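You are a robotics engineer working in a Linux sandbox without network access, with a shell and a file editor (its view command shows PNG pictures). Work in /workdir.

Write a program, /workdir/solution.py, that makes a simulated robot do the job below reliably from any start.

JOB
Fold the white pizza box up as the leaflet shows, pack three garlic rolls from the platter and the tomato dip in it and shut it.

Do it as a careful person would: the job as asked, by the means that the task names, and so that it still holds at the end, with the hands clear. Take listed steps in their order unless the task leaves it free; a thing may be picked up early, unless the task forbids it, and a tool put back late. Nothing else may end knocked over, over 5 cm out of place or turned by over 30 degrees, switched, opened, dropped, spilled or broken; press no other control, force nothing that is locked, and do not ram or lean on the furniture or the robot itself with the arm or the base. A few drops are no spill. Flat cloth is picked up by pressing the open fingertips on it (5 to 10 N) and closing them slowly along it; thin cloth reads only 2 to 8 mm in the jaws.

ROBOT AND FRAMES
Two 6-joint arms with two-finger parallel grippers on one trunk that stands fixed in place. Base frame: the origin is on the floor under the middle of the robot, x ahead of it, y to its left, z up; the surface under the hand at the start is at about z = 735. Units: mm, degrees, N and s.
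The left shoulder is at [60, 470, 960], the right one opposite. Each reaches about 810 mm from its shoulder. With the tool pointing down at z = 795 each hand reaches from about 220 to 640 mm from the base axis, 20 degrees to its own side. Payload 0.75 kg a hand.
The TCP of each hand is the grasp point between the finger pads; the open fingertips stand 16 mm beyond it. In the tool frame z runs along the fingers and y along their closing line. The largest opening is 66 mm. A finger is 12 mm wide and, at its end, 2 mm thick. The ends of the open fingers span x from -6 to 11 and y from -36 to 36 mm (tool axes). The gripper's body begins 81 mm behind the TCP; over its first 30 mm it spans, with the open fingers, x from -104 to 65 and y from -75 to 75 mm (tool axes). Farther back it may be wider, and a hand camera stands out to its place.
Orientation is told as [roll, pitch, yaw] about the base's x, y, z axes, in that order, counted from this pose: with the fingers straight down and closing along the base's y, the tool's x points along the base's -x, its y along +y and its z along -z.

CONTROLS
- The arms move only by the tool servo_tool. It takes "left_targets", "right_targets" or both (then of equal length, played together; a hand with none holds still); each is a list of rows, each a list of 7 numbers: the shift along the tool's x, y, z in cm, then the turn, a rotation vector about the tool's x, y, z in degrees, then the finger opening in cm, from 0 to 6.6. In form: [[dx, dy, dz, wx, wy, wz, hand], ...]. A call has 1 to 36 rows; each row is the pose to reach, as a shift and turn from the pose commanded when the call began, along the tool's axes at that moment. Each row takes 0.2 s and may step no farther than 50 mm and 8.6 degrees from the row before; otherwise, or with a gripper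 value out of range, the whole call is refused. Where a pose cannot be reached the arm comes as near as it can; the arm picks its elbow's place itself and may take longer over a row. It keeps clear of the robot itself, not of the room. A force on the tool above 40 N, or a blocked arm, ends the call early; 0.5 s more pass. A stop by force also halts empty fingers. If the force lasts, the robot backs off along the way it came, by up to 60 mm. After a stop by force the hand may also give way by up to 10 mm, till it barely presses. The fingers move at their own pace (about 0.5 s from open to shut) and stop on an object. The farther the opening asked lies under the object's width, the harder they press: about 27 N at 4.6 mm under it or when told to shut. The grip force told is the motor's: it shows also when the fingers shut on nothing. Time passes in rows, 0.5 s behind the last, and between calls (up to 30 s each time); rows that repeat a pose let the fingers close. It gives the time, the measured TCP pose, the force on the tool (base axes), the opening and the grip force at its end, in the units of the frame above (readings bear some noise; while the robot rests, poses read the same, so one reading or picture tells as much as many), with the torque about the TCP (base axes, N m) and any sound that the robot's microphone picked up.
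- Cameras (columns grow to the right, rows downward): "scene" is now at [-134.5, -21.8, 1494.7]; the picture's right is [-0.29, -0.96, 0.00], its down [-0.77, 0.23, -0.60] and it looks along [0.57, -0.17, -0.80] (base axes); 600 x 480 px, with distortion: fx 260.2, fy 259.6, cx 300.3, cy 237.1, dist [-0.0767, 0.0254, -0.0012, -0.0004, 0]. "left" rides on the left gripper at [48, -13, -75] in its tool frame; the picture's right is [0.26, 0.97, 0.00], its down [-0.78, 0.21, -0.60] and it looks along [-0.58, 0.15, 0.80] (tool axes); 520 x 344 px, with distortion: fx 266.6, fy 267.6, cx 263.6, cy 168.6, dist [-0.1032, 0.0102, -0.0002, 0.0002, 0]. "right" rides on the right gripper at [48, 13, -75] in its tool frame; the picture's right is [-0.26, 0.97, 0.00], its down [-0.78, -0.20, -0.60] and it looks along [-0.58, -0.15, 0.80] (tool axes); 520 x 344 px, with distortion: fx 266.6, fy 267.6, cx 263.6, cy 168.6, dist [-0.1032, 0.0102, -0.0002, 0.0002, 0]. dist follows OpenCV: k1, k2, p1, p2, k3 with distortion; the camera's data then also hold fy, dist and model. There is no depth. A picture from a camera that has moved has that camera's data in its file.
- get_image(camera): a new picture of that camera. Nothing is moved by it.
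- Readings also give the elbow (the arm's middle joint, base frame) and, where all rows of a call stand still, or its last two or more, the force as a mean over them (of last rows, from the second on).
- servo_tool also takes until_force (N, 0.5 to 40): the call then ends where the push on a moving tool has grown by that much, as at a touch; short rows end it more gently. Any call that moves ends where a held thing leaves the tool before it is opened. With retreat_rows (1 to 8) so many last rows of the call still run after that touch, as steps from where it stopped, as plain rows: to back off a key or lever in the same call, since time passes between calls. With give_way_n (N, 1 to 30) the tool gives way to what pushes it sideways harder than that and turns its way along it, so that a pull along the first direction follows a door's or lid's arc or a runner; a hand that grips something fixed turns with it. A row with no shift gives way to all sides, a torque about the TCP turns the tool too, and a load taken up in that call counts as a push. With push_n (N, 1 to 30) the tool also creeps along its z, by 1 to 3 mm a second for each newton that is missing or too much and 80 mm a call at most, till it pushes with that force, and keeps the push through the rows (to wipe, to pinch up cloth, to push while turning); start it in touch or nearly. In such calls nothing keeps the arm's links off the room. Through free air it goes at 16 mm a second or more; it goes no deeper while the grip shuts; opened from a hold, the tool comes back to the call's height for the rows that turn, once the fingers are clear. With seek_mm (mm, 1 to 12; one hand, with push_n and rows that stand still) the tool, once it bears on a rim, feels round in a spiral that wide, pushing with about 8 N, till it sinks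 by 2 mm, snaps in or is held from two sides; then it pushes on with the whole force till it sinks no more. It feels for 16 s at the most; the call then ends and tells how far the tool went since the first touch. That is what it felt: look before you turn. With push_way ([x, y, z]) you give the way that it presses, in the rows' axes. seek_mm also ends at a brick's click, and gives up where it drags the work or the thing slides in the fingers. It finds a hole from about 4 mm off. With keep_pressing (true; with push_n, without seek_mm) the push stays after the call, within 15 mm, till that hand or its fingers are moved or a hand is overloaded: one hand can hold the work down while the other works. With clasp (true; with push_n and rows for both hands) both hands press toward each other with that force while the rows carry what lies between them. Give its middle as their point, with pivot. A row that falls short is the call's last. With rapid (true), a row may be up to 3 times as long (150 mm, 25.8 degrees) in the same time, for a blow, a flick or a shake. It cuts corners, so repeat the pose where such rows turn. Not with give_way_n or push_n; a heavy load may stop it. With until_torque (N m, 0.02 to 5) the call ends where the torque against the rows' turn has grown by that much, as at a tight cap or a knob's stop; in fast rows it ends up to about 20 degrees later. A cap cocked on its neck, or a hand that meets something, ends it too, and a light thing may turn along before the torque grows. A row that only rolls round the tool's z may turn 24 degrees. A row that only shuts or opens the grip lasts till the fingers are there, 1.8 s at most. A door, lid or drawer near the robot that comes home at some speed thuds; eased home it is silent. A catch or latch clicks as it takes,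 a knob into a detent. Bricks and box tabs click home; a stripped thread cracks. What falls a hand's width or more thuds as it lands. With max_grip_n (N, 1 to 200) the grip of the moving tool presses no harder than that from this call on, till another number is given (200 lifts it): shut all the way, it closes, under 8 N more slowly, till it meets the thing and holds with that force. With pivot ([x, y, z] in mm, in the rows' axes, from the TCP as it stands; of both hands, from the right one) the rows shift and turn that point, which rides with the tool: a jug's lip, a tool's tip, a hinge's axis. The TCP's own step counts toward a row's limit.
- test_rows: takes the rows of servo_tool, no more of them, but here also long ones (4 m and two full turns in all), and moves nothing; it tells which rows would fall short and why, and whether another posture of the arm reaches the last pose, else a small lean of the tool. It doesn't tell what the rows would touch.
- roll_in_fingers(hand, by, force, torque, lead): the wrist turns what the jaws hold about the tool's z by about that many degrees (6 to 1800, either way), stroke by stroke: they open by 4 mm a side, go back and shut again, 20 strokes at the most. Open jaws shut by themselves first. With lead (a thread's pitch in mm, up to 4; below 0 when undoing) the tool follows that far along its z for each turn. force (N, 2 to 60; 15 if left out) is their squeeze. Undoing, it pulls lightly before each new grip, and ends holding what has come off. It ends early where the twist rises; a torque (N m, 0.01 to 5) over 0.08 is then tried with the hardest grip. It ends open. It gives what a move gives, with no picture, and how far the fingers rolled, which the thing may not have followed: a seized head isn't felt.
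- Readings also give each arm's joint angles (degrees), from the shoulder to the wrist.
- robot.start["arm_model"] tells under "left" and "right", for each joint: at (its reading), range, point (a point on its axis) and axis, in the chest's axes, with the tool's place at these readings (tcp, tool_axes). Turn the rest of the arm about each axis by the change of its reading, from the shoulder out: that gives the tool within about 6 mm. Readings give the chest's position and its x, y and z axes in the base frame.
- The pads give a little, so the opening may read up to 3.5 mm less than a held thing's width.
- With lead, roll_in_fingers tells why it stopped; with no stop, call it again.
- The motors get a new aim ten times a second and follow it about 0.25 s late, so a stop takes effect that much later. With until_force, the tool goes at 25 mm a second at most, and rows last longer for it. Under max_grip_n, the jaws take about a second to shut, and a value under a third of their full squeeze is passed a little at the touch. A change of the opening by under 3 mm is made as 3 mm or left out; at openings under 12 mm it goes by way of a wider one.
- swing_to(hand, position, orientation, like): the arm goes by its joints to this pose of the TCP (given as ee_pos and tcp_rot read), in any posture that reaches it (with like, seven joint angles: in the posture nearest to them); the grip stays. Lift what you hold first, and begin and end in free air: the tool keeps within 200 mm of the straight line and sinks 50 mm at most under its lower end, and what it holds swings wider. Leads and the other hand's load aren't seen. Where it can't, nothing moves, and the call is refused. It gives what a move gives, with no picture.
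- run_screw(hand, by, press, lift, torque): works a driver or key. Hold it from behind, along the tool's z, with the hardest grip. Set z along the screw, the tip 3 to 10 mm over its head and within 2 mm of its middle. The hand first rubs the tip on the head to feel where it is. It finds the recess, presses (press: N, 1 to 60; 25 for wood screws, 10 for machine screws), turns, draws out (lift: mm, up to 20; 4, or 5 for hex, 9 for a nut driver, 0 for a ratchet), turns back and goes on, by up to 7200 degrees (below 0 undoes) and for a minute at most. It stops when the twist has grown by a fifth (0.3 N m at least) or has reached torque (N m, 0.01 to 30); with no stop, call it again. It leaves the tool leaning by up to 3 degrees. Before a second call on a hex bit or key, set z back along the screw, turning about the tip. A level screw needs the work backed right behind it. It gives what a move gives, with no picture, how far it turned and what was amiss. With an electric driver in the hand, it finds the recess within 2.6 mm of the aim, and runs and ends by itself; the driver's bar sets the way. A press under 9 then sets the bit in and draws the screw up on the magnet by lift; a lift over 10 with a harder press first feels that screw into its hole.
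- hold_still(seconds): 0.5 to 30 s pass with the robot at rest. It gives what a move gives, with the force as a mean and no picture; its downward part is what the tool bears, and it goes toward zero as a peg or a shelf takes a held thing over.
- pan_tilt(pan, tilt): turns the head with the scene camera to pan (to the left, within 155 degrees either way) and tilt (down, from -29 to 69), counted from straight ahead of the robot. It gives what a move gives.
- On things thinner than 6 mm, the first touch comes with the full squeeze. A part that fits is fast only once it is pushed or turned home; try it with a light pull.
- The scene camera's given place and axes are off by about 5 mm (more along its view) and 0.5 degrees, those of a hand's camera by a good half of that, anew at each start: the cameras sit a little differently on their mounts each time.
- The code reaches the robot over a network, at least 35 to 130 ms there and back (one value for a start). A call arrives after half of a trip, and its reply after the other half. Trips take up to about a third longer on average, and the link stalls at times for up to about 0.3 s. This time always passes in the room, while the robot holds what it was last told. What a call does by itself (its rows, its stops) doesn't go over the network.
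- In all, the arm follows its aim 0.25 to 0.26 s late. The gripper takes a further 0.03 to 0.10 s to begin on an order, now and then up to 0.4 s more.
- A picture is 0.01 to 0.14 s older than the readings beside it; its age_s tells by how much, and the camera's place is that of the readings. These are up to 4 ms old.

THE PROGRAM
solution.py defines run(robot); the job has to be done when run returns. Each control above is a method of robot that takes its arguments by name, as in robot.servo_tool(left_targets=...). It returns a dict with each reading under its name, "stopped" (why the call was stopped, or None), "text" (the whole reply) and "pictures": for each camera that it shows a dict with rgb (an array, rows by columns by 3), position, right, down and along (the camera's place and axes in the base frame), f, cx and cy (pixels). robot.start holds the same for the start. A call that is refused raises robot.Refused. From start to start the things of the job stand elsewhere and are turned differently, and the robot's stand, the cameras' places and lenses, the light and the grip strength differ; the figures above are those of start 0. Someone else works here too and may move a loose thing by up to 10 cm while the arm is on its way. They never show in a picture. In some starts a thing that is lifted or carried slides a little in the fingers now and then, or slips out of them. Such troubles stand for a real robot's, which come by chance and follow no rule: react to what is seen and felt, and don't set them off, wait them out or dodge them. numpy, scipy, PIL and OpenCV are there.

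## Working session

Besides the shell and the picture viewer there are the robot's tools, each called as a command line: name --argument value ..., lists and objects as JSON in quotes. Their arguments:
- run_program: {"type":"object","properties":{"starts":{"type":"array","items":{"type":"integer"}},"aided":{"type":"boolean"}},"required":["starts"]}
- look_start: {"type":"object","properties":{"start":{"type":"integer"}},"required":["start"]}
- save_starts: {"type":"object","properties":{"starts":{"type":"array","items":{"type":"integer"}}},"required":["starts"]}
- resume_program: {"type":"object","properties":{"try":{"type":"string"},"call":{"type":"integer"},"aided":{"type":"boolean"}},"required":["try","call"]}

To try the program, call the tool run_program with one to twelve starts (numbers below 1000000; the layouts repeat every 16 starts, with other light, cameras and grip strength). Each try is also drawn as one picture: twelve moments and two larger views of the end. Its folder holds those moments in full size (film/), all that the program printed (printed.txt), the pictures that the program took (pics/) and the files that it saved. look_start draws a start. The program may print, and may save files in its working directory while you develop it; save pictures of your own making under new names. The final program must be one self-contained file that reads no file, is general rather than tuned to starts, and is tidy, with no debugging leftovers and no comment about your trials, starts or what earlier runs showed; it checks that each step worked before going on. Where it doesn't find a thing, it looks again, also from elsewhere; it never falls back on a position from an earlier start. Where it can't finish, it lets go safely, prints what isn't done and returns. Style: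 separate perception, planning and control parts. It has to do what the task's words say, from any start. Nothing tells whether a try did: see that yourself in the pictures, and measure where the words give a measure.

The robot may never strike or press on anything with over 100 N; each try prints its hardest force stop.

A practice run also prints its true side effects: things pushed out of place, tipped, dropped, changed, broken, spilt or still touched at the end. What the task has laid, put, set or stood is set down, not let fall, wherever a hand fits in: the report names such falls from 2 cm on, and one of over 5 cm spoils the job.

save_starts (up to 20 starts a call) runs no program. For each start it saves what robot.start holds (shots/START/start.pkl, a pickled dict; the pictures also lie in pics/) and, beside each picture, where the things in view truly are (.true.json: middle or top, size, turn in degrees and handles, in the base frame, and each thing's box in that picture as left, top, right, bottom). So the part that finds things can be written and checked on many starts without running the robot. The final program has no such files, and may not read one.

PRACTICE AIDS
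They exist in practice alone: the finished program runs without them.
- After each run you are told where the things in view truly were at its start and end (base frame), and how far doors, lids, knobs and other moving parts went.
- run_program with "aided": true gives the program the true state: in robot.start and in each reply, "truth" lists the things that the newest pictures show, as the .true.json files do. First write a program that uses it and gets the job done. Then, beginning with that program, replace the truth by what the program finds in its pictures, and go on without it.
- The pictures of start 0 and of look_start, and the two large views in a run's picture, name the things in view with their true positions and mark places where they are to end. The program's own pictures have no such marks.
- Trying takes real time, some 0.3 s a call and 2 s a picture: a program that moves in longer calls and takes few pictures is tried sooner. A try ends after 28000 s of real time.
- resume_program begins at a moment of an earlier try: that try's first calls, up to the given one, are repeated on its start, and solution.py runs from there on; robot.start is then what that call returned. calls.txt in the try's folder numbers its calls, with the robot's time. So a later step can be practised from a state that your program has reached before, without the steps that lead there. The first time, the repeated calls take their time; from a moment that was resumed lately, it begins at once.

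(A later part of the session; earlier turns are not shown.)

```bash
cd /workdir && cat src/d_arm.py
```

```text
# ----------------------------------------------------------------------------------------------
# Control: the soft arms
# ----------------------------------------------------------------------------------------------

JOINTS = [0, 1, 3, 4, 5, 6]
COMPLIANCE = vec(0.5, 0.2, 0.35, 0.8, 0.7, 3.0)      # degrees that each joint gives to a newton metre
SAG = vec(0.0, 1.85, 1.8, 3.5, 3.5, 0.0)             # degrees that it sinks for a metre of lever
LAG = vec(0.27, 0.68, 0.5, 0.22, 0.26, 0.3)          # degrees that friction keeps it behind its aim
WIDE = 66.0
TIP = vec(3.5, 0, 15.7)


class Pose:
    """A pose of the tool, with the finger opening and the force that it is to exert there."""

    def __init__(self, place, axes, opening, force=(0, 0, 0)):
        self.place, self.axes = np.array(place, float), np.array(axes, float)
        self.opening, self.force = float(opening), np.array(force, float)

    @staticmethod
    def at_tip(tip, axes, opening, finger=0, force=(0, 0, 0)):
        """The pose that has a fingertip (-1 or +1 along the tool's y; 0 for their middle) at `tip`."""
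        return Pose(tip - axes @ (TIP + EY * finger * opening / 2), axes, opening, force)

    def tip(self, finger=0):
        return self.place + self.axes @ (TIP + EY * finger * self.opening / 2)

    def but(self, shift=(0, 0, 0), opening=None, force=None):
        return Pose(self.place + shift, self.axes, self.opening if opening is None else opening,
                    self.force if force is None else force)

    def towards(self, other, share):
        return Pose(self.place + share * (other.place - self.place),
                    self.axes @ turn(share * turn_of(self.axes.T @ other.axes)),
                    self.opening + share * (other.opening - self.opening), self.force + share * (other.force - self.force))

    def steps_to(self, other, step, swing):
        distance, angle = np.linalg.norm(other.place - self.place), np.linalg.norm(turn_of(self.axes.T @ other.axes))
        return max(1, int(np.ceil(max(distance / step, angle / swing) - 1e-6)))


class Chain:
    """The kinematics of one arm."""

    def __init__(self, model, chest):
        self.zero, self.range = np.array(model["at"])[JOINTS], np.array(model["range"])[JOINTS]
        self.points = np.array(model["point"])[JOINTS] + chest
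        self.axes = np.array([unit(axis) for axis in np.array(model["axis"])[JOINTS]])
        self.tcp = np.array(model["tcp"]) + chest
        self.tool = Rotation.from_matrix(np.array(model["tool_axes"]).T).as_matrix()
        self.shoulder = self.points[1]

    def forward(self, joints):
        """The tool's place and axes, and a point on each joint's axis with that axis."""
        rotation, shift, points, axes = np.eye(3), np.zeros(3), [], []
        for point, axis, angle in zip(self.points, self.axes, joints - self.zero):
            points.append(rotation @ point + shift)
            axes.append(rotation @ axis)
            step = turn(axis * angle)
            shift, rotation = shift + rotation @ (point - step @ point), rotation @ step
        return rotation @ self.tcp + shift, rotation @ self.tool, np.array(points), np.array(axes)

    def jacobian(self, joints):
        place, axes, points, directions = self.forward(joints)
        return place, axes, np.r_[np.cross(directions, place - points).T, directions.T]

    def inverse(self, place, axes, joints, margin=0.0):
        """The joint angles near `joints` for a pose, and by how much they miss it. Out of reach, the tool leans."""
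        weights = vec(1, 1, 1, 40, 40, 40)
        low, high = self.range[:, 0] + margin * vec(1, 1, 4, 1, 1, 1), self.range[:, 1] - margin
        for _ in range(50):
            now, now_axes, jacobian = self.jacobian(joints)
            miss = np.r_[place - now, np.radians(turn_of(axes @ now_axes.T))] * weights
            jacobian = jacobian * weights[:, None]
            for _ in range(2):
                change = np.linalg.solve(jacobian.T @ jacobian + 20 * np.eye(6), jacobian.T @ miss)
                jacobian = jacobian * ~((joints <= low) & (change < 0) | (joints >= high) & (change > 0))
            change *= min(1.0, 0.25 / max(np.abs(change).max(), 1e-9))
            before, joints = joints, np.clip(joints + np.degrees(change), low, high)
            if np.abs(joints - before).max() < 0.003:
                break
        return joints, np.linalg.norm(miss)

    def give(self, joints, force, torque=(0, 0, 0)):
        """How far the joints stand from their aim under their own weight and a load on the tool."""
        _, _, jacobian = self.jacobian(joints)
        return SAG * (jacobian[:3].T @ -UP) / 1000 + COMPLIANCE * (jacobian.T @ np.r_[np.asarray(force) / 1000, torque])


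class Arm:
    """One arm: its readings, how far its hand truly lies from them, and the aim that it was last given."""

    def __init__(self, name, start):
        self.name = name
        self.chain = Chain(start["arm_model"][name], np.array(start["chest position"]))
        self.offsets, self.shift = np.zeros(6), np.zeros(3)
        self.lag = np.zeros(6)
        self.read(start)
        self.recover_aim(self.reading.opening, False)

    def read(self, reply):
        self.reading = Pose(reply[self.name + "_ee_pos"], tool_axes(reply[self.name + "_tcp_rot"]), reply[self.name + "_gripper_width"])
        self.joints = self.chain.inverse(self.reading.place, self.reading.axes, np.array(reply[self.name + "_joint angles"])[JOINTS])[0]
        self.force, self.torque = np.array(reply[self.name + "_force"]), np.array(reply[self.name + "_wrist_torque"])
        self.grip = reply[self.name + "_grip_force"]

    @property
    def pose(self):
        """Where the hand truly is."""
        return self.pose_at(self.joints, self.reading.opening)

    def pose_at(self, joints, opening, force=(0, 0, 0)):
        place, axes, _, _ = self.chain.forward(joints + self.offsets)
        return Pose(place + self.shift, axes, opening, force)

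    def joints_for(self, pose, near=None):
        joints, miss = self.chain.inverse(pose.place - self.shift, pose.axes, (self.joints if near is None else near) + self.offsets, 3.0)
        return joints - self.offsets, miss

    def calibrate(self, offsets, shift):
        joints = self.joints_for(self.goal)[0]
        self.offsets, self.shift = offsets.copy(), shift.copy()
        self.goal = self.pose_at(joints, self.goal.opening, self.goal.force)

    def aims(self, path):
        """The poses to command so that the soft arm passes through `path`."""
        joints, aims = self.joints_for(self.goal)[0], []
        for pose in path:
            before, joints = joints, self.joints_for(pose, joints)[0]
            if pose.force[2] > -8:
                self.lag = np.clip(self.lag + 5 * (joints - before), -LAG, LAG)
            place, axes, _, _ = self.chain.forward(joints - self.chain.give(joints, -pose.force) + self.lag + self.trim)
            aims.append(Pose(place, axes, pose.opening))
        return aims

    def rows(self, aims):
        start = self.aim
        return [[*map(float, start.axes.T @ (aim.place - start.place) / 10), *map(float, turn_of(start.axes.T @ aim.axes)),
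                 float(np.clip(aim.opening, 0, WIDE)) / 10] for aim in aims]

    def recover_aim(self, opening, let_go):
        """After a call that ended off its last row: reckon the aim from the readings."""
        joints = self.joints if let_go else self.joints - self.chain.give(self.joints, self.force, self.torque) + self.lag
        self.trim = np.zeros(6)
        self.aim = Pose(*self.chain.forward(joints)[:2], opening)
        self.goal = self.pose.but(opening=opening)

    def miss(self):
        """How far the fingertips stand from their goal."""
        return self.goal.tip() - self.pose.tip()

    def anchor(self):
        """In free air: go on from where the hand has got to, and take what it has missed into the coming aims."""
        aimed = self.chain.inverse(self.aim.place, self.aim.axes, self.joints)[0]
        self.trim = np.clip(aimed - self.joints + self.chain.give(self.joints, np.zeros(3)) - self.lag, -2.5, 2.5)
        self.goal = self.pose.but(opening=self.goal.opening)


class Motion:
    """Plays paths of true poses on the robot."""

    def __init__(self, robot, start):
        self.robot = robot
        self.arms = {name: Arm(name, start) for name in HANDS}
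        self.stopped, self.clicks = None, 0

    def take(self, reply):
        for arm in self.arms.values():
            arm.read(reply)
        self.stopped = reply["stopped"]
        self.clicks += str(reply.get("sound") or "").count("click")

    def play(self, step=30.0, swing=6.5, hold=0, left=None, right=None, carrying=False, **options):
        """Move one hand or both through their poses. Gives whether they got through."""
        paths = {}
        for name, poses in (("left", left), ("right", right)):
            if poses:
                paths[name] = []
                for a, b in zip([self.arms[name].goal, *poses], poses):
                    count = a.steps_to(b, step, swing)
                    paths[name] += [a.towards(b, (i + 1) / count) for i in range(count)]
                paths[name] += [poses[-1]] * hold
        while paths:
            plans = {name: self.eased(self.arms[name], path) for name, path in paths.items()}
            length = min(max(map(len, plans.values())), 36)
            parts = {name: (plan + plan[-1:] * length)[:length] for name, plan in plans.items()}
            reply = self.robot.servo_tool(**{name + "_targets": self.arms[name].rows([aim for _, aim in part])
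                                             for name, part in parts.items()}, **options)
            self.take(reply)
            stop = self.stopped or ""
            for name, part in parts.items():
                self.arms[name].goal, self.arms[name].aim = part[-1]
            if stop or "out of reach" in reply["text"]:
                self.recover(parts, "measured one" in stop)
                if carrying or "left the tool" not in stop:
                    self.stopped = stop or "out of reach"
                    return False
                length = min(int(re.search(r"row (\d+)", stop + " row 36").group(1)), length)
                plans = {name: plan + plan[-1:] * (length + 1 - len(plan)) for name, plan in plans.items()}
            paths = {name: [pose for pose, _ in plan[length:]] for name, plan in plans.items() if plan[length:]}
        return True

    def recover(self, moved, let_go):
        """After a stop. If the robot has dropped its aims, a hand that was at rest gets its own again."""
        for name, arm in self.arms.items():
            goal = arm.goal
            if name in moved or let_go:
                arm.recover_aim(arm.aim.opening, let_go)
            if name not in moved and let_go:
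                plan = self.eased(arm, [goal])
                self.take(self.robot.servo_tool(**{name + "_targets": arm.rows([aim for _, aim in plan])}))
                arm.goal, arm.aim = plan[-1]

    @staticmethod
    def eased(arm, path):
        """Pairs of pose and aim, with further rows wherever the aims lie too far apart."""
        plan, last = [], arm.aim
        for pose, aim in zip(path, arm.aims(path)):
            count = last.steps_to(aim, 48, 8.3)
            plan += [(pose, last.towards(aim, (i + 1) / count)) for i in range(count)]
            last = aim
        return plan

    def move(self, arm, poses, **options):
        return self.play(**{arm.name: poses}, **options)

    def insist(self, arm, poses, **options):
        """As `move`, for a way out of touch: after a stop, go on to the last pose."""
        return any(self.move(arm, part, **options) for part in (poses, poses[-1:], poses[-1:]))

    def settle(self, arm, pose, within=1.5, tries=3):
        """Go to a pose in free air, and correct till the fingertips stand there."""
        for _ in range(tries):
            arm.anchor()
            if np.linalg.norm(pose.tip() - arm.pose.tip()) < within:
                break
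            if not self.move(arm, [pose], step=15):
                return False
        return True
```

```bash
cd /workdir && cat src/f_skills.py
```

```text
# ----------------------------------------------------------------------------------------------
# Planning: poses about the box
# ----------------------------------------------------------------------------------------------

SHOULDER = {"left": vec(60, 470, 960), "right": vec(60, -470, 960)}
BENCH = (400.0, 175.0, 7.0)
PARKED = {"left": Pose.at_tip(vec(320, 380, TABLE + 200), tool(-25), WIDE), "right": Pose.at_tip(vec(320, -300, TABLE + 220), tool(30), WIDE)}


class Failed(Exception):
    """A step could not be done."""


def set_after(angle):
    """The angle that a crease keeps after it has been bent this far."""
    return max(0.0, 0.63 * (angle - 18))


def watching(point, heading, height=150.0, pitch=-15.0):
    """A pose from which the hand camera has `point` in the middle of its picture."""
    axes = tool(heading, pitch)
    along = axes @ vec(-0.62, 0, 0.79)
    camera = point + along * (height + 90) / along[2]
    return Pose(camera - axes @ vec(48, 0, -75), axes, WIDE)


class Crease:
    """A crease whose parent lies flat on the table, and the poses of a hand that works on it. The inner
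    fingertip stands on the parent, `inset` short of the crease; the hand leans inward about it."""

    def __init__(self, box, name, heading, along=0.0):
        panel = PANELS[name]
        self.length = 52.0 if name == "inner" else panel.length
        self.out, self.axis = box.axes @ panel.out, box.axes @ panel.axis
        self.point = box.world(panel.hinge + UP * CARD / 2) + self.axis * along
        self.upright = tool(box.yaw + heading)
        self.inner = -int(np.sign(self.upright[:, 1] @ self.out))

    def pose(self, inset, lean, opening, height=0.0, force=(0, 0, 0)):
        return Pose.at_tip(self.point - self.out * inset + UP * height, turn(self.axis * lean) @ self.upright, opening, self.inner, force)

    def stand_at(self, tip, inset):
        """Go on from where the inner fingertip has come down."""
        self.point = tip + self.out * inset


def on_lid(box, height=0.0, force=(0, 0, 0), y=-215.0):
    """The right hand with its fingertips on the flat lid."""
    return Pose.at_tip(box.world((0, y, CARD + 3 + height)), tool(62 + box.yaw / 3, 36), 40, 0, force)


def panel_point(box, name, x, y, face=0.0):
    """Where a point of the flat blank has got to; `face` is +1 on the inner side of the card, -1 on the outer."""
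    rotation, shift = box.frames()[name]
    return rotation @ vec(x, y, CARD / 2 * (1 + face)) + shift


def at_ear(box, name, angle, opening, height=0.0, stand=85.0, lead=0.0):
    """The left hand with an ear between its fingers. It holds the side nearly upright, and leans within the
    ear's plane as far as its reach asks for."""
    panel = PANELS[name]
    side, end = np.sign(panel.hinge[:2])
    rotation = box.but({name: angle + lead, panel.parent: 85.0}).frames()[name][0]
    point = panel_point(box.but({name: angle, panel.parent: stand}), name, side * 110, end * 117)
    homeward = (SHOULDER["left"] - point) * (1, 1, 0)
    up = UP + unit(homeward) * np.clip((np.linalg.norm(homeward) - 500) / 216, 0, 0.45)
    y = rotation[:, 2] * -end
    z = -unit(up - y * (up @ y))
    return Pose.at_tip(point - z * height, np.c_[np.cross(y, z), y, z], opening)


def leaning(box, angle):
    """Tool axes that close along the box's Y, with the hand's top leaning toward its front by `angle`."""
    return turn(-box.axes[:, 0] * angle) @ tool(box.yaw)


def front_path(box, x=0.0):
    """The left hand's poses for the front. One fingertip carries the inner wall up and over; from where
    the front wall stands, the other backs it, and the two close on the double wall."""
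    def tips(front, hem, backing=40):
        top = hem / 2 - max(0.0, 130 - hem) / 5
        bent = box.but({"front": front, "top": top, "inner": hem - top})
        push = bent.frames()["inner"][0][:, 2] * 6
        return panel_point(bent, "inner", x, 141 + 33, -1), panel_point(bent, "front", x, 81.3 + backing, -1), push

    carry, close = [], []
    carry += [Pose.at_tip(box.world((x, y, z)), leaning(box, 38), 0) for y, z in ((210, 9), (183, 9), (174, 16))]
    for front, hem, opening in ((0, 45, 0), (10, 51, 0), (20, 57, 14), (32, 63, 32), (44, 70, 48), (56, 76, 56), (68, 82, 54)):
        inside, _, push = tips(front, hem)
        carry.append(Pose.at_tip(inside, leaning(box, 38), opening, -1, push))
    for front, hem, backing in ((80, 88, 40), (87, 94, 40), (90, 104, 38), (90, 116, 34), (90, 130, 29), (90, 145, 25), (90, 160, 22), (90, 180, 19)):
        inside, outside, push = tips(front, hem, backing)
        across = box.local(inside) - box.local(outside)
        lean = np.degrees(np.arctan2(across[2], -across[1])) if hem < 150 else 0.0
        close.append(Pose.at_tip((inside + outside) / 2, leaning(box, lean), np.linalg.norm(across), 0, -UP * 5 - box.axes[:, 1] * 4))
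    return carry, close


# ----------------------------------------------------------------------------------------------
# Control: the folds
# ----------------------------------------------------------------------------------------------

class Folder:
    def __init__(self, robot, start):
        self.motion = Motion(robot, start)
        self.left, self.right = (self.motion.arms[name] for name in HANDS)
        self.tracker = Tracker(robot, self.motion.arms)
        self.play, self.move, self.settle = self.motion.play, self.motion.move, self.motion.settle

    @property
    def box(self):
        return self.tracker.box

    def note(self, *words, **more):
        pass

    def rise(self, arm, height, opening=None):
        pose = arm.goal
        eased = [pose.but(force=pose.force / 2), pose.but(force=(0, 0, 0))] * bool(pose.force.any())
        self.motion.insist(arm, [*eased, pose.but(UP * 8, force=(0, 0, 0)), pose.but(UP * height, opening, (0, 0, 0))], step=25)
        self.tracker.expect(None, 4 * len(eased), len(eased))

    def inspect(self, arm, pose, creases=None, reach=0):
        self.move(arm, [pose], hold=1)
        seen = self.tracker.look(arm.name, creases, reach)
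        self.note("inspect")
        return seen

    def survey(self, start):
        """Find the blank, and learn each arm's errors from two views of it."""
        for name in HANDS:
            self.tracker.see_fingers(name, start["pictures"][name])
        self.tracker.expect(Box(405, 195, 22))
        if not self.tracker.find(start["pictures"]["scene"]):
            raise Failed("the blank was not found")
        self.note("scene")
        for heading, height in ((-50, 190), (-5, 130)):
            self.inspect(self.left, watching(self.box.world((0, 70, 0)), self.box.yaw / 2 + heading, height), reach=24)
        self.move(self.left, [PARKED["left"]])
        for heading, height in ((20, 170), (65, 110)):
            self.inspect(self.right, watching(self.box.world((0, -220, 0)), heading, height, 5), reach=24)

    def place(self, x, y, yaw):
        """Slide the flat-lidded box over the table, one hand pressed on its floor and one on its lid."""
        for _ in range(3):
            box = self.box
            if np.hypot(box.x - x, box.y - y) < 12 and abs(box.yaw - yaw) < 4:
                return
            goal = Box(x, y, yaw, box.angles)

            def poses(at, height=0.0, press=0.0, pull=0.0):
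                floor = Pose.at_tip(at.world((0, 30, CARD + height)), tool(at.yaw / 2 - 40, 8), 40)
                hands = {"left": floor, "right": on_lid(at, height)}
                ways = {"left": goal.world((0, 30, 0)) - box.world((0, 30, 0)), "right": on_lid(goal).place - on_lid(box).place}
                return {name: hands[name].but(force=pull * ways[name] / max(np.linalg.norm(ways[name]), 10) - UP * press) for name in HANDS}

            def together(*stages, **options):
                return self.play(**{name: [stage[name] for stage in stages] for name in HANDS}, **options)

            together(poses(box, 100), poses(box, 20))
            self.left.anchor(), self.right.anchor()
            together(poses(box), poses(box, 0, 16), step=10, hold=1)
            self.note("pressed"), self.note("pressed", arm=self.right)
            count = max(a.steps_to(b, 7, 2.5) for a, b in zip(poses(box).values(), poses(goal).values()))
            between = [Box(*(vec(box.x, box.y, box.yaw) * (1 - t) + vec(x, y, yaw) * t)) for t in np.linspace(0, 1, count + 1)]
            together(*(poses(at, 0, 16, 5) for at in between), hold=1)
            self.note("dragged"), self.note("dragged", arm=self.right)
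            together(poses(goal), poses(goal, 100))
            self.tracker.expect(goal, 15, 6)
            self.play(left=[watching(goal.world((0, 40, 0)), yaw - 40)], right=[PARKED["right"]], hold=1)
            self.tracker.look("left", reach=36)
            self.note("after drag")

    def stroke(self, name, heading, along=0.0, goal=90.0):
        """Bend a crease further with one hand: one fingertip holds the parent down, the other takes the free edge."""
        arm, angle = self.left, self.box.angles[name]
        crease = Crease(self.box, name, heading, along)
        reach = crease.length * cos_sin(angle)[0] + CARD / 2 * cos_sin(angle)[1]
        flatten = angle > 58
        inset = 3.5 if name == "inner" else min(WIDE - reach - 2, 50) if flatten else min(WIDE - reach - 5, 12)
        short = inset - 7 if flatten else inset
        wide = min(WIDE, reach + inset + 9)
        level = -np.degrees(CARD / wide) if angle < 12 else 0.0
        low = crease.length * cos_sin(angle)[1] + 12
        self.move(arm, [crease.pose(short, level, wide, low + 4)], step=15)
        self.settle(arm, crease.pose(short, level, wide, low), 2.0, 1)
        arm.anchor()
        press = 23.0
        self.move(arm, [crease.pose(short, level, wide, 16), crease.pose(inset, level, wide, 6), crease.pose(inset, level, wide),
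                        crease.pose(inset, level, wide, 0, -UP * 7), crease.pose(inset, level, wide, 0, -UP * press)], step=8, hold=1)
        self.note("down", crease, inset)
        crease.stand_at(arm.pose.tip(crease.inner), inset)

        def hold(lean, opening, asked=None, pull=2.0, share=1.0):
            force = -UP * press * share - crease.out * pull
            return crease.pose(inset, lean, opening, 0, force).but(opening=opening if asked is None else max(asked, 0))

        def pressing(poses, **options):
            nonlocal press
            went = self.move(arm, poses, **options)
            press = float(np.clip(press + 0.7 * (28 - np.linalg.norm(arm.force)), 14, 32)) if went else 20.0
            return went

        def lift(leans, swing):
            for lean in leans:
                chord = arm.reading.opening
                went = pressing([hold(lean, chord, chord - 14)], swing=swing)
                self.note("lean %d p%d" % (lean, press), crease, inset)
                if not went or arm.grip < 3:
                    break
            return lean

        def close(first, last, lean_at, **more):
            openings = np.linspace(first, last, max(int((first - last) / 3.2), 1) + 1)[1:]
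            return pressing([hold(lean_at(g), g, **more) for g in openings], hold=1, max_grip_n=200)

        chord = reach + inset
        if not flatten:
            pressing([hold(level, chord, chord - 14, 0)], hold=4, max_grip_n=7 if angle < 3 else 13)
            self.note("squeeze", crease, inset)
        if flatten:
            pressing([hold(20, WIDE, pull=0)], swing=4)
            pressing([hold(40, WIDE, pull=0)], swing=4)
            self.note("lean", crease, inset)
            for last in (0.9 * inset, 0.6 * inset, 0.24 * inset):
                went = close(arm.goal.opening, last, lambda g: min(40, 24 + 25 * g / inset))
                self.note("close p%d" % press, crease, inset)
                if not went:
                    break
            lean, reached = 34, 155
        elif angle < 3:
            chord = arm.reading.opening
            pressing([hold(level + 2, chord, chord - 14)], swing=1, hold=1, max_grip_n=15)
            lean = lift((12, 20, 28), 1.5)
            reached = lean + 2
        else:
            lean = lift((18, 36, min(54, goal / 0.63 + 18 - angle)), 3) if angle < 40 else 0
            reached = angle + lean + 3
            if goal > 45 and (angle >= 40 or angle > 24 and arm.grip < 3 and lean < 46):
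                close(arm.reading.opening, inset + 4, lambda g: lean)
                self.note("close", crease, inset)
                if arm.reading.opening < inset + 14:
                    for leans in np.linspace(lean, 46, 11)[1:].reshape(2, 5):
                        pressing([hold(a, inset * cos_sin(a)[0] + CARD, 0) for a in leans], hold=1, max_grip_n=22)
                        self.note("over", crease, inset)
                    lean, reached = 46, 130
        openings = np.linspace(arm.reading.opening, WIDE, 7)
        self.motion.insist(arm, [hold(lean, g, pull=0, share=share) for g, share in zip(openings, np.linspace(0.8, 0.4, 7))], step=20)
        self.motion.insist(arm, [hold(0, WIDE, pull=0, share=0.3), crease.pose(inset, 0, WIDE, 25), crease.pose(inset, 0, WIDE, 70)], step=20)
        self.tracker.expect(self.box.but({name: max(angle, set_after(reached))}), 6, 2)
        self.tracker.look("left", {name: 12})
        self.note("set")

    def fold_flat(self, name, heading, goal, along=0.0):
        crease = Crease(self.box, name, heading, along)
        self.move(self.left, [crease.pose(6, 0, WIDE, 110), crease.pose(6, 0, WIDE, 60)], hold=1)
        self.tracker.look("left")
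        self.note("hover " + name)
        for _ in range(8):
            if self.box.angles[name] >= goal - 6:
                break
            self.stroke(name, heading, along, goal)
        self.rise(self.left, 40)

    def press_down(self, arm, pose, force):
        """Hold the work down at `pose`, coming from above."""
        self.move(arm, [pose.but(UP * 90), pose.but(UP * 20)])
        arm.anchor()
        self.move(arm, [pose, pose.but(force=-UP * force / 2)], step=10, hold=1)
        self.move(arm, [arm.pose.but(opening=pose.opening, force=-UP * force)])
        self.note("hold", arm=arm)

    def turn_ear(self, name):
        """Take an ear between the fingers and turn it well past square, so that it springs back to square."""
        arm, box = self.left, self.box
        side, start = PANELS[name].parent, box.angles[name]
        stand = box.angles[side] - 4
        self.move(arm, [at_ear(box, name, start, 46, 90, stand), at_ear(box, name, start, 46, 45, stand)], swing=8)
        self.settle(arm, at_ear(box, name, start, 46, 38, stand), 2.0, 1)
        self.move(arm, [at_ear(box, name, start, 46, 0, stand), at_ear(box, name, start, 25), at_ear(box, name, start, 4)], step=12, hold=2, max_grip_n=200)
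        self.note("fork")
        self.move(arm, [at_ear(box, name, angle, 4, lead=angle / 20) for angle in np.linspace(start, 158, 23)[1:]], swing=8.2)
        self.note("ear")
        self.move(arm, [at_ear(box, name, angle, 4, lead=(angle - 86) / 9) for angle in np.linspace(151, 86, 10)]
                  + [at_ear(box, name, 86, 4, stand=93), at_ear(box, name, 86, 26), at_ear(box, name, 86, 26, 50), at_ear(box, name, 86, WIDE, 70)], swing=8.2)
        self.tracker.expect(box.but({name: 83}), 4, 2)
        self.inspect(arm, watching(box.world(PANELS[name].hinge * (0.4, 0.5, 0)), box.yaw, 150, -25), {name: 12, side: 4})

    def fold_ears(self):
        self.press_down(self.right, on_lid(self.box, y=-270), 24)
        for name in ("near front ear", "far front ear", "far back ear", "near back ear"):
            if self.box.angles[name] < 65:
                self.turn_ear(name)
        self.rise(self.right, 90)

    def fold_front(self):
        arm = self.left
        view = watching(self.box.world((0, 110, 0)), self.box.yaw - 20, 130, -20)
        self.inspect(arm, view, reach=12)
        box = self.box
        self.press_down(self.right, Pose.at_tip(box.world((0, -47, CARD + 1)), turn(-box.axes[:, 1] * 5) @ leaning(box, -36), 0), 26)
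        self.tracker.expect(None, 3, 1)
        self.tracker.look("left")
        self.note("held")
        box = self.box
        carry, close = front_path(box)
        self.move(arm, [carry[0].but(UP * 90), carry[0].but(UP * 12)])
        self.settle(arm, carry[0], 2.0, 2)
        for pose in carry[1:] + close:
            self.move(arm, [pose], step=8, swing=4, max_grip_n=200)
            self.note("front")
        self.move(arm, [close[-1].but(opening=0)], hold=4)
        self.note("shut")
        self.move(arm, [close[-1].but(opening=30, force=(0, 0, 0))], hold=2)
        self.note("open")
        self.rise(arm, 100, WIDE)
        self.rise(self.right, 110)
        self.note("done")
        self.tracker.expect(box.but({"front": 90, "top": 90, "inner": 90, **{n: 90 for n in PANELS if "side" in n or "front ear" in n}}), 4, 2)
        self.inspect(arm, watching(box.world((0, 40, 0)), box.yaw, 150, -25), reach=12)
```

```bash
cd /workdir && cat src/c_vision.py src/e_track.py
```

```text
# ----------------------------------------------------------------------------------------------
# Perception: pictures, and the box model fitted to them
# ----------------------------------------------------------------------------------------------

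class View:
    """A picture with its camera. `error` is how far the camera truly lies from where it is read:
    a shift, and a turn about `pivot`."""

    def __init__(self, picture, pivot=None, error=None):
        self.rgb = np.asarray(picture["rgb"], np.float32)
        self.place = np.array(picture["position"], float)
        self.axes = np.array([picture["right"], picture["down"], picture["along"]], float).T
        self.focal = vec(picture["f"], picture.get("fy", picture["f"]))
        self.centre = vec(picture["cx"], picture["cy"])
        self.dist = np.array(picture.get("dist", [0] * 5), float)
        self.pivot = self.place if pivot is None else pivot
        self.error = np.zeros(6) if error is None else np.array(error, float)

    def camera(self, error=None):
        error = self.error if error is None else error
        rotation = turn(error[3:])
        return self.pivot + error[:3] + rotation @ (self.place - self.pivot), rotation @ self.axes

    def project(self, points, error=None):
        place, axes = self.camera(error)
        q = (points - place) @ axes
        depth = np.maximum(q[..., 2], 1.0)
        x, y = q[..., 0] / depth, q[..., 1] / depth
        k1, k2, p1, p2, k3 = self.dist
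        r2 = np.minimum(x * x + y * y, 2.5)
        gain = 1 + r2 * (k1 + r2 * (k2 + r2 * k3))
        bent = np.stack([x * gain + 2 * p1 * x * y + p2 * (r2 + 2 * x * x),
                         y * gain + p1 * (r2 + 2 * y * y) + 2 * p2 * x * y], -1)
        return np.where(q[..., 2:] > 1.0, bent * self.focal + self.centre, -1000.0)

    def rays(self, pixels):
        matrix = np.array([[self.focal[0], 0, self.centre[0]], [0, self.focal[1], self.centre[1]], [0, 0, 1]])
        flat = cv2.undistortPoints(np.asarray(pixels, float).reshape(-1, 1, 2), matrix, self.dist).reshape(-1, 2)
        return np.c_[flat, np.ones(len(flat))] @ self.camera()[1].T

    def at_height(self, pixels, height):
        place, rays = self.camera()[0], self.rays(pixels)
        return place + rays * ((height - place[2]) / np.minimum(rays[:, 2], -1e-3))[:, None]

    def holds(self, pixels, margin=2):
        size = vec(self.rgb.shape[1], self.rgb.shape[0]) - 1
        return ((pixels >= margin) & (pixels <= size - margin)).all(-1)

    def classify(self, samples):
        """Tell card from table, given points of which a good share lies on each."""
        smooth = cv2.GaussianBlur(self.rgb, (0, 0), 0.8)
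        pixels = self.project(samples)
        colours = sample(smooth, pixels[self.holds(pixels)])
        if len(colours) < 30:
            colours = smooth[::4, ::4].reshape(-1, 3)
        whiteness = colours[:, 2] - 0.5 * colours[:, 0]
        card = np.median(colours[whiteness >= 0.85 * np.percentile(whiteness, 97)], axis=0)
        self.balanced = self.rgb / card
        smooth = smooth / card
        self.grey = self.balanced.mean(2)
        self.white = 2 * self.balanced[..., 2] - self.balanced[..., 0]
        level = smooth.mean(2)
        warmth = (smooth[..., 0] - smooth[..., 2]) / (level + 0.05)
        self.kind = np.where(warmth > 0.2, -1.0, np.where(level > 0.58, 1.0, 0.0)).astype(np.float32)
        robot = cv2.morphologyEx((self.kind == 0).astype(np.uint8), cv2.MORPH_OPEN, np.ones((7, 7), np.uint8))
        self.robot = cv2.dilate(robot, np.ones((5, 5), np.uint8)).astype(np.float32)


def sample(image, pixels, mode=cv2.INTER_LINEAR):
    """Values of an image at an array of pixels; zero outside."""
    shape = pixels.shape[:-1]
    flat = pixels.reshape(-1, 2).astype(np.float32)
    padded = np.vstack([flat, np.zeros((-len(flat) % 1024 or 1024, 2), np.float32)]).reshape(-1, 1024, 2)
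    values = cv2.remap(image, padded, None, mode)
    return values.reshape(-1, *image.shape[2:])[:len(flat)].reshape(*shape, *image.shape[2:])


class Marks:
    """Points on the flat blank: along its edges, along its dark lines, and on its faces."""
    EDGE, CREASE, SLOT, FACE = range(4)

    def __init__(self):
        self.names = list(PANELS)
        rows = []
        for index, panel in enumerate(PANELS.values()):
            for a, b in zip(panel.outline, np.roll(panel.outline, -1, 0)):
                own_crease = panel.parent and abs((np.r_[(a + b) / 2, 0] - panel.hinge) @ panel.out) < 0.1
                rows += self.line(index, self.CREASE if own_crease else self.EDGE, a, b)
            low, high = panel.outline.min(0), panel.outline.max(0)
            contour = panel.outline.astype(np.float32)
            rows += [(index, self.FACE, x, y, 1, 0) for x in np.arange(low[0] + 4, high[0], 11)
                     for y in np.arange(low[1] + 4, high[1], 11) if cv2.pointPolygonTest(contour, (x, y), True) > 3]
        for s in (-1, 1):
            rows += self.line(0, self.SLOT, vec(s * 27, 75), vec(s * 63, 75)) * 2
        rows = np.array(rows)
        self.panel, self.sort = rows[:, 0].astype(int), rows[:, 1].astype(int)
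        self.point, self.along = np.c_[rows[:, 2:4], np.full(len(rows), CARD / 2)], np.c_[rows[:, 4:], np.zeros(len(rows))]

    @staticmethod
    def line(index, sort, a, b):
        length = np.linalg.norm(b - a)
        count = int((length - 2) // 4)
        return [(index, sort, *(a + (b - a) * (i + 1) / (count + 1)), *((b - a) / length)) for i in range(count)]

    def placed(self, box, chosen, lift=0.0):
        """The chosen marks in the base frame, `lift` off the middle of the card, and their panels' axes."""
        frames = box.frames()
        rotations = np.array([frames[name][0] for name in self.names])[self.panel[chosen]]
        shifts = np.array([frames[name][1] for name in self.names])[self.panel[chosen]]
        flat = self.point[chosen] + np.multiply.outer(lift, UP)
        return np.einsum("nij,nj->ni", rotations, flat) + shifts, rotations


MARKS = Marks()
HULLS = {name: cv2.convexHull(panel.outline.astype(np.float32))[:, 0].astype(float) for name, panel in PANELS.items()}


def first_hit(box, eye, points):
    """How far along the rays from `eye` to `points` the box is met (1 at the point; inf for a miss)."""
    nearest = np.full(len(points), np.inf)
    for name, (rotation, shift) in box.frames().items():
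        start, rays = (eye - shift) @ rotation, (points - eye) @ rotation
        height = CARD if start[2] > CARD / 2 else 0.0
        t = (height - start[2]) / np.where(np.abs(rays[:, 2]) < 1e-6, 1e-6, rays[:, 2])
        hit = start[:2] + t[:, None] * rays[:, :2]
        sides = np.roll(HULLS[name], -1, 0) - HULLS[name]
        offsets = hit[:, None] - HULLS[name]
        inside = (sides[:, 0] * offsets[..., 1] - sides[:, 1] * offsets[..., 0] >= 0).all(1)
        nearest = np.where(inside & (t > 0), np.minimum(nearest, t), nearest)
    return nearest


class Sight:
    """What a camera should see of the box: which marks, and what lies beside each."""

    def __init__(self, box, view):
        eye = view.camera()[0]
        everything = np.arange(len(MARKS.sort))
        points, rotations = MARKS.placed(box, everything)
        rays = points - eye
        reach = np.linalg.norm(rays, axis=1)
        facing = -(rotations[:, :, 2] * rays).sum(1) / reach
        self.lift = np.sign(facing) * CARD / 2
        points = points + rotations[:, :, 2] * self.lift[:, None]
        along = np.einsum("nij,nj->ni", rotations, MARKS.along)
        across = np.cross(rays, along)
        across /= np.linalg.norm(across, axis=1)[:, None] + 1e-9
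        across *= np.sign((across * np.cross(along, rotations[:, :, 2])).sum(1))[:, None]
        seen = (first_hit(box, eye, points) > 1 - 4 / reach) & (np.abs(facing) > 0.1)
        lines = MARKS.sort != MARKS.FACE
        self.beside = points + across * (6 + reach[:, None] * 0.008)
        clear = np.isinf(first_hit(box, eye, self.beside)) & np.isinf(first_hit(box, eye, points + across * 3.5))
        flat = np.array([abs(box.angles[name]) < 12 for name in MARKS.names])[MARKS.panel]
        self.points = points
        self.faces = seen & ~lines
        self.outline = seen & clear & lines & (MARKS.sort != MARKS.SLOT)
        self.dark = seen & ((MARKS.sort == MARKS.SLOT) | (MARKS.sort == MARKS.CREASE) & flat & (self.lift > 0) & ~clear)
        self.rim = seen & ~clear & (MARKS.sort == MARKS.EDGE) & (first_hit(box, eye, points + across * 3.5) > 1 + 14 / reach)

    def region(self):
        """Points that should show card (+1) and table (-1)."""
        points = np.vstack([self.points[self.faces], self.beside[self.outline]])
        return points, np.r_[np.ones(self.faces.sum()), -np.ones(self.outline.sum())]


def agreement(view, points, signs):
    """How well card and table lie where they should; the last axis but one runs over the points."""
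    match = sample(view.kind, view.project(points), cv2.INTER_NEAREST) * signs
    return (np.maximum(match, 0) + 3 * np.minimum(match, 0)).sum(-1)


def search_pose(box, view, reach, step, yaws):
    """The best place for the box on a grid about its present one."""
    points, signs = Sight(box, view).region()
    thin = slice(None, None, max(1, len(points) // 450))
    local, signs = box.local(points[thin]), signs[thin]
    line = np.arange(-reach, reach + 0.1, step)
    shifts = np.stack(np.meshgrid(line, line, [0.0]), -1).reshape(-1, 3)
    best = -np.inf, box
    for yaw in yaws:
        turned = Box(box.x, box.y, box.yaw + yaw, box.angles)
        scores = agreement(view, turned.world(local) + shifts[:, None], signs) - 0.02 * np.linalg.norm(shifts, axis=1) - 0.05 * abs(yaw)
        i = scores.argmax()
        if scores[i] > best[0]:
            best = scores[i], Box(box.x + shifts[i, 0], box.y + shifts[i, 1], turned.yaw, box.angles)
    return best[1]


def edge_profiles(box, view, span):
    """Look across each visible line mark. Gives the marks, their pixels, normals, offsets and responses."""
    sight = Sight(box, view)
    chosen = np.flatnonzero(sight.outline | sight.dark | sight.rim)
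    points, rotations = MARKS.placed(box, chosen, sight.lift[chosen])
    pixels = view.project(points)
    along = view.project(points + np.einsum("nij,nj->ni", rotations, MARKS.along[chosen])) - pixels
    normals = along[:, ::-1] * (1, -1) / (np.linalg.norm(along, axis=1)[:, None] + 1e-9)
    normals *= np.sign((normals * (view.project(sight.beside[chosen]) - pixels)).sum(1))[:, None]
    keep = view.holds(pixels, 5) & (sample(view.robot, pixels) == 0)
    chosen, pixels, normals = chosen[keep], pixels[keep], normals[keep]
    pad = 8
    offsets = np.arange(-2 * span - pad, 2 * span + pad + 1) / 2
    across = pixels[:, None] + offsets[:, None] * normals[:, None]
    tangent = normals[:, None, ::-1] * (1, -1)
    white, grey = (sum(sample(image, across + k * tangent) for k in (-1, 0, 1)) / 3 for image in (view.white, view.grey))

    def shifted(profile, by):
        return profile[:, pad + by:profile.shape[1] - pad + by]

    def step(profile):
        return sum(shifted(profile, -k) - shifted(profile, k) for k in (1, 2, 3)) / 3

    line = np.minimum(shifted(grey, -pad), shifted(grey, pad)) - (shifted(grey, -1) + shifted(grey, 0) + shifted(grey, 1)) / 3
    strong = MARKS.sort[chosen] == MARKS.SLOT
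    responses = np.where(sight.outline[chosen, None], step(white) / 0.25,
                         np.where(sight.dark[chosen, None], line / np.where(strong, 0.2, 0.06)[:, None], np.abs(step(grey)) / 0.12))
    usable = view.holds(across) & (sample(view.robot, across) == 0)
    responses = responses * (shifted(usable, -pad // 2) & shifted(usable, pad // 2))
    weights = np.where(sight.outline[chosen] | strong, 1.0, 0.5)
    return chosen, sight.lift[chosen], pixels, normals, offsets[pad:-pad], responses, weights


class Fit:
    """The box and the camera's error, fitted to the edges in a view. `doubt` is the covariance of the values
    expected: x, y and yaw of the box, then the six of the camera; `creases` gives the spread of loose angles."""

    def __init__(self, box, view, doubt, creases=None, start=None, spans=(8, 5, 3, 2, 2)):
        creases = creases or {}
        self.view, self.names = view, list(creases)
        self.base = start or box
        prior = np.r_[box.x, box.y, box.yaw, view.error, [box.angles[name] for name in creases]]
        state = np.r_[self.base.x, self.base.y, self.base.yaw, view.error, [self.base.angles[name] for name in creases]]
        stiffness = np.linalg.inv(block_diag(doubt, np.diag(np.square(list(creases.values())))))
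        normal, self.count, self.share = stiffness, 0, 0.0
        for span in spans:
            view.error = state[3:9]
            chosen, lift, pixels, normals, offsets, responses, weights = edge_profiles(self.boxed(state), view, span)
            if len(chosen) < 10:
                break
            peak = (responses * (1 - 0.3 * (offsets / span) ** 2)).argmax(1).clip(1, len(offsets) - 2)
            a, b, c = (responses[np.arange(len(peak)), peak + k] for k in (-1, 0, 1))
            found = (b > 0.4) & (b >= a) & (b >= c)
            gaps = offsets[peak] + 0.25 * (a - c) / np.minimum(a - 2 * b + c, -1e-6) * found

            def offset_at(values):
                moved = view.project(MARKS.placed(self.boxed(values), chosen, lift)[0], values[3:9])
                return ((moved - pixels) * normals).sum(1)

            slopes = np.array([offset_at(state + 0.05 * e) / 0.05 for e in np.eye(len(state))]).T
            change = np.zeros(len(state))
            for scale in np.geomspace(span, max(span / 6, 0.5), 5):
                misses = gaps - slopes @ change
                w = found * weights * np.minimum(b, 1) / (1 + (misses / scale) ** 2) ** 2 / (2 + span)
                normal = slopes.T @ (slopes * w[:, None]) + stiffness
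                change = np.linalg.solve(normal, slopes.T @ (w * gaps) + stiffness @ (prior - state))
            state = state + change
            good = found & (np.abs(gaps - slopes @ change) < 1.2) & (weights == 1)
            self.count, self.share = int(good.sum()), good.sum() / max((weights == 1).sum(), 1)
        view.error = state[3:9]
        self.box, self.error, self.change = self.boxed(state), state[3:9], (state - prior)[:9]
        self.covariance = np.linalg.inv(normal)

    def boxed(self, state):
        return Box(*state[:3], {**self.base.angles, **dict(zip(self.names, state[9:]))})


def support(box, view, span=2):
    """How much of a view speaks for the box as given: edges found where they should be, less those missing."""
    chosen, _, _, _, offsets, responses, weights = edge_profiles(box, view, span)
    if not len(chosen):
        return -np.inf
    best = (np.minimum(responses, 1) * (1 - 0.3 * (offsets / span) ** 2)).max(1)
    points, signs = Sight(box, view).region()
    return (weights * (best - 0.3)).sum() + 0.5 * np.minimum(sample(view.kind, view.project(points), cv2.INTER_NEAREST) * signs, 0).sum()


def search_angle(box, view, name, spread):
    """The box with one crease at the angle that the view speaks for most."""
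    expected, best = box.angles[name], (-np.inf, box)
    for angle in np.arange(max(expected - 3 * spread, 0), min(expected + 3 * spread, 125), 3.0):
        trial = box.but({name: angle})
        score = support(trial, view, 4) - ((angle - expected) / spread) ** 2
        best = max(best, (score, trial), key=lambda pair: pair[0])
    return best[1]


def finger_outline(opening):
    """Points round the ends of the open fingers (tool frame), with the outline's direction at each."""
    points, directions = [], []
    for f in (-1, 1):
        y = f * opening / 2
        for start, way in (((-1.3, y, 15), (-2, 0, -13)), ((-0.4, y, 15.6), (7.8, 0, 0)), ((8.5, y + f * 2.5, 14.6), (4.6, f * 7.2, -20))):
            points += [vec(*start) + t * vec(*way) for t in np.linspace(0, 1, 12)]
            directions += [unit(way)] * 12
    return np.array(points), np.array(directions)


def camera_shift(view, hand):
    """How far a hand camera sits from its given place (tool axes), from its own fingers; and how clear they are."""
    points, directions = finger_outline(hand.opening)
    points, directions = points @ hand.axes.T + hand.place, directions @ hand.axes.T
    pixels = view.project(points)
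    normals = (view.project(points + 0.1 * directions) - pixels)[:, ::-1] * (1, -1)
    normals /= np.linalg.norm(normals, axis=1)[:, None]
    image = np.log(cv2.GaussianBlur(view.rgb.mean(2), (0, 0), 0.8) + 25)
    best = np.zeros(3)
    for reach, step in ((9.1, 0.7), (1.0, 0.2)):
        line = np.arange(-reach, reach + 0.01, step)
        shifts = best + np.stack(np.meshgrid(line, line, line), -1).reshape(-1, 3)
        moved = view.project(points - (shifts @ hand.axes.T)[:, None])
        contrast = np.tanh(2 * np.abs(sample(image, moved + normals) - sample(image, moved - normals))).mean(1)
        index = (contrast - 0.0004 * (shifts ** 2).sum(1)).argmax()
        best = shifts[index]
    return best, contrast[index]


def table_grid(centre, reach, step=12):
    line = np.arange(-reach, reach + 1, step)
    return np.stack(np.meshgrid(centre[0] + line, centre[1] + line, [TABLE]), -1).reshape(-1, 3)


# ----------------------------------------------------------------------------------------------
# Perception: one running estimate of the box, of the cameras' mounts and of the arms' errors
# ----------------------------------------------------------------------------------------------

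class Tracker:
    """A Kalman filter over the box's place, the scene camera's mount, and for each arm its joint
    offsets, the shift of its base and its camera's mount."""
    PART = {"scene": slice(3, 9), "left": slice(9, 24), "right": slice(24, 39)}
    HAND_SPREAD = vec(0.8, 0.8, 0.8, 2.5, 2, 2.5, 4, 4, 3, 3, 2, 3.3, 0.3, 0.3, 0.3)
    SCENE_SPREAD = vec(4, 4, 7, 0.5, 0.5, 0.5)
    VIEW_SPREAD = vec(0.8, 0.8, 0.8, 0.2, 0.2, 0.2)

    def __init__(self, robot, arms):
        self.robot, self.arms = robot, arms
        self.state = np.zeros(39)
        self.doubt = np.diag(np.r_[300, 300, 90, self.SCENE_SPREAD, self.HAND_SPREAD, self.HAND_SPREAD] ** 2)
        self.angles = {name: 0.0 for name in PANELS}

    @property
    def box(self):
        return Box(*self.state[:3], self.angles)

    def expect(self, box=None, shift=0.0, yaw=0.0):
        """The box has been handled: it should now be as given, give or take."""
        if box is not None:
            self.state[:3], self.angles = (box.x, box.y, box.yaw), dict(box.angles)
        self.doubt[:3, :3] += np.diag(vec(shift, shift, yaw) ** 2)

    def update(self, slopes, noise, change, remaining=None):
        """Take in a measurement of `slopes @ state`, or, with `remaining`, a finished fit of it."""
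        expected = slopes @ self.doubt @ slopes.T + noise
        gain = self.doubt @ slopes.T @ np.linalg.inv(expected)
        self.state = self.state + gain @ change
        self.doubt = self.doubt - gain @ (expected if remaining is None else expected - remaining) @ gain.T
        for name, arm in self.arms.items():
            part = self.state[self.PART[name]]
            arm.calibrate(part[:6], part[6:9])

    def see_fingers(self, name, picture):
        """Find a hand camera's mount from a picture of its open fingers."""
        hand = self.arms[name].reading
        view = View(picture)
        shift, contrast = camera_shift(view, hand)
        if contrast > 0.4:
            lever = TIP - hand.axes.T @ (view.place - hand.place)
            slopes = np.zeros((3, 39))
            slopes[:, self.PART[name]][:, 9:] = np.c_[np.eye(3), -np.radians(cross_matrix(lever))]
            self.update(slopes, np.diag(vec(0.5, 0.4, 0.8) ** 2), shift - slopes @ self.state)
        return contrast > 0.4

    def view(self, camera, picture=None):
        """A picture with its camera where it truly is; `slopes` tells how that depends on the state."""
        picture = picture or self.robot.get_image(camera=camera)["pictures"][camera]
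        view, part = View(picture), self.state[self.PART[camera]]
        if camera == "scene":
            slopes = block_diag(view.axes, view.axes)
            view.error = slopes @ part
        else:
            arm = self.arms[camera]
            read, true = arm.reading, arm.pose
            rotation = true.axes @ turn(part[12:]) @ read.axes.T
            lever = view.place - read.place
            place = true.place + true.axes @ (read.axes.T @ lever + part[9:12])
            view.pivot = read.place
            view.error = np.r_[place - read.place - rotation @ lever, turn_of(rotation)]
            jacobian = arm.chain.jacobian(arm.joints + arm.offsets)[2]
            slopes = np.block([[np.radians(jacobian[:3]), np.eye(3), true.axes, np.radians(cross_matrix(lever)) @ true.axes],
                               [jacobian[3:], np.zeros((3, 6)), true.axes]])
        view.slopes = np.zeros((9, 39))
        view.slopes[:3, :3], view.slopes[3:, self.PART[camera]] = np.eye(3), slopes
        return view

    def fit(self, view, creases, start):
        noise = np.diag(np.r_[0.01, 0.01, 0.01, self.VIEW_SPREAD] ** 2)
        doubt = view.slopes @ self.doubt @ view.slopes.T + noise
        error = view.error.copy()
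        fit = Fit(self.box, view, doubt, {}, start, (12, 8, 5, 3)) if not creases else None
        if creases:
            steady = Fit(start, view, doubt, creases, start, (12, 8, 5))
            start = steady.box.but(self.angles)
            for name, spread in creases.items():
                start = search_angle(start, view, name, spread) if spread > 4 else start
            view.error = error
        else:
            start = fit.box
        view.error = error
        fit = Fit(self.box, view, doubt, creases, start, (8, 5, 3, 2, 2))
        fit.noise = noise
        view.error = error
        return fit

    def take(self, view, fit):
        """Take a fit in if it is good."""
        self.last = view, fit
        if fit.count < 25 or fit.share < 0.45:
            return False
        self.update(view.slopes, fit.noise, fit.change, fit.covariance[:9, :9])
        self.angles = dict(fit.box.angles)
        view.error = fit.error
        return True

    def look(self, camera, creases=None, reach=0, picture=None):
        """Bring the estimate up to date with a picture. `creases` names the angles in doubt, with their spread."""
        view, box = self.view(camera, picture), self.box
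        view.classify(Sight(box, view).points)
        start = search_pose(box, view, reach, reach / 6, np.linspace(-reach / 4, reach / 4, 7)) if reach else box
        return self.take(view, self.fit(view, creases or {}, start))

    def find(self, picture=None):
        """Search the table for the box with the scene camera, about where it was last known."""
        view, box = self.view("scene", picture), self.box
        view.classify(table_grid((box.x, box.y), 220))
        coarse = search_pose(box, view, 160, 16, range(-48, 49, 6))
        start = search_pose(coarse, view, 16, 4, range(-6, 7, 2))
        known = self.state.copy(), self.doubt.copy()
        self.expect(start, 60, 20)
        if self.take(view, self.fit(view, {}, start)):
            return True
        self.state, self.doubt = known
        return False
```

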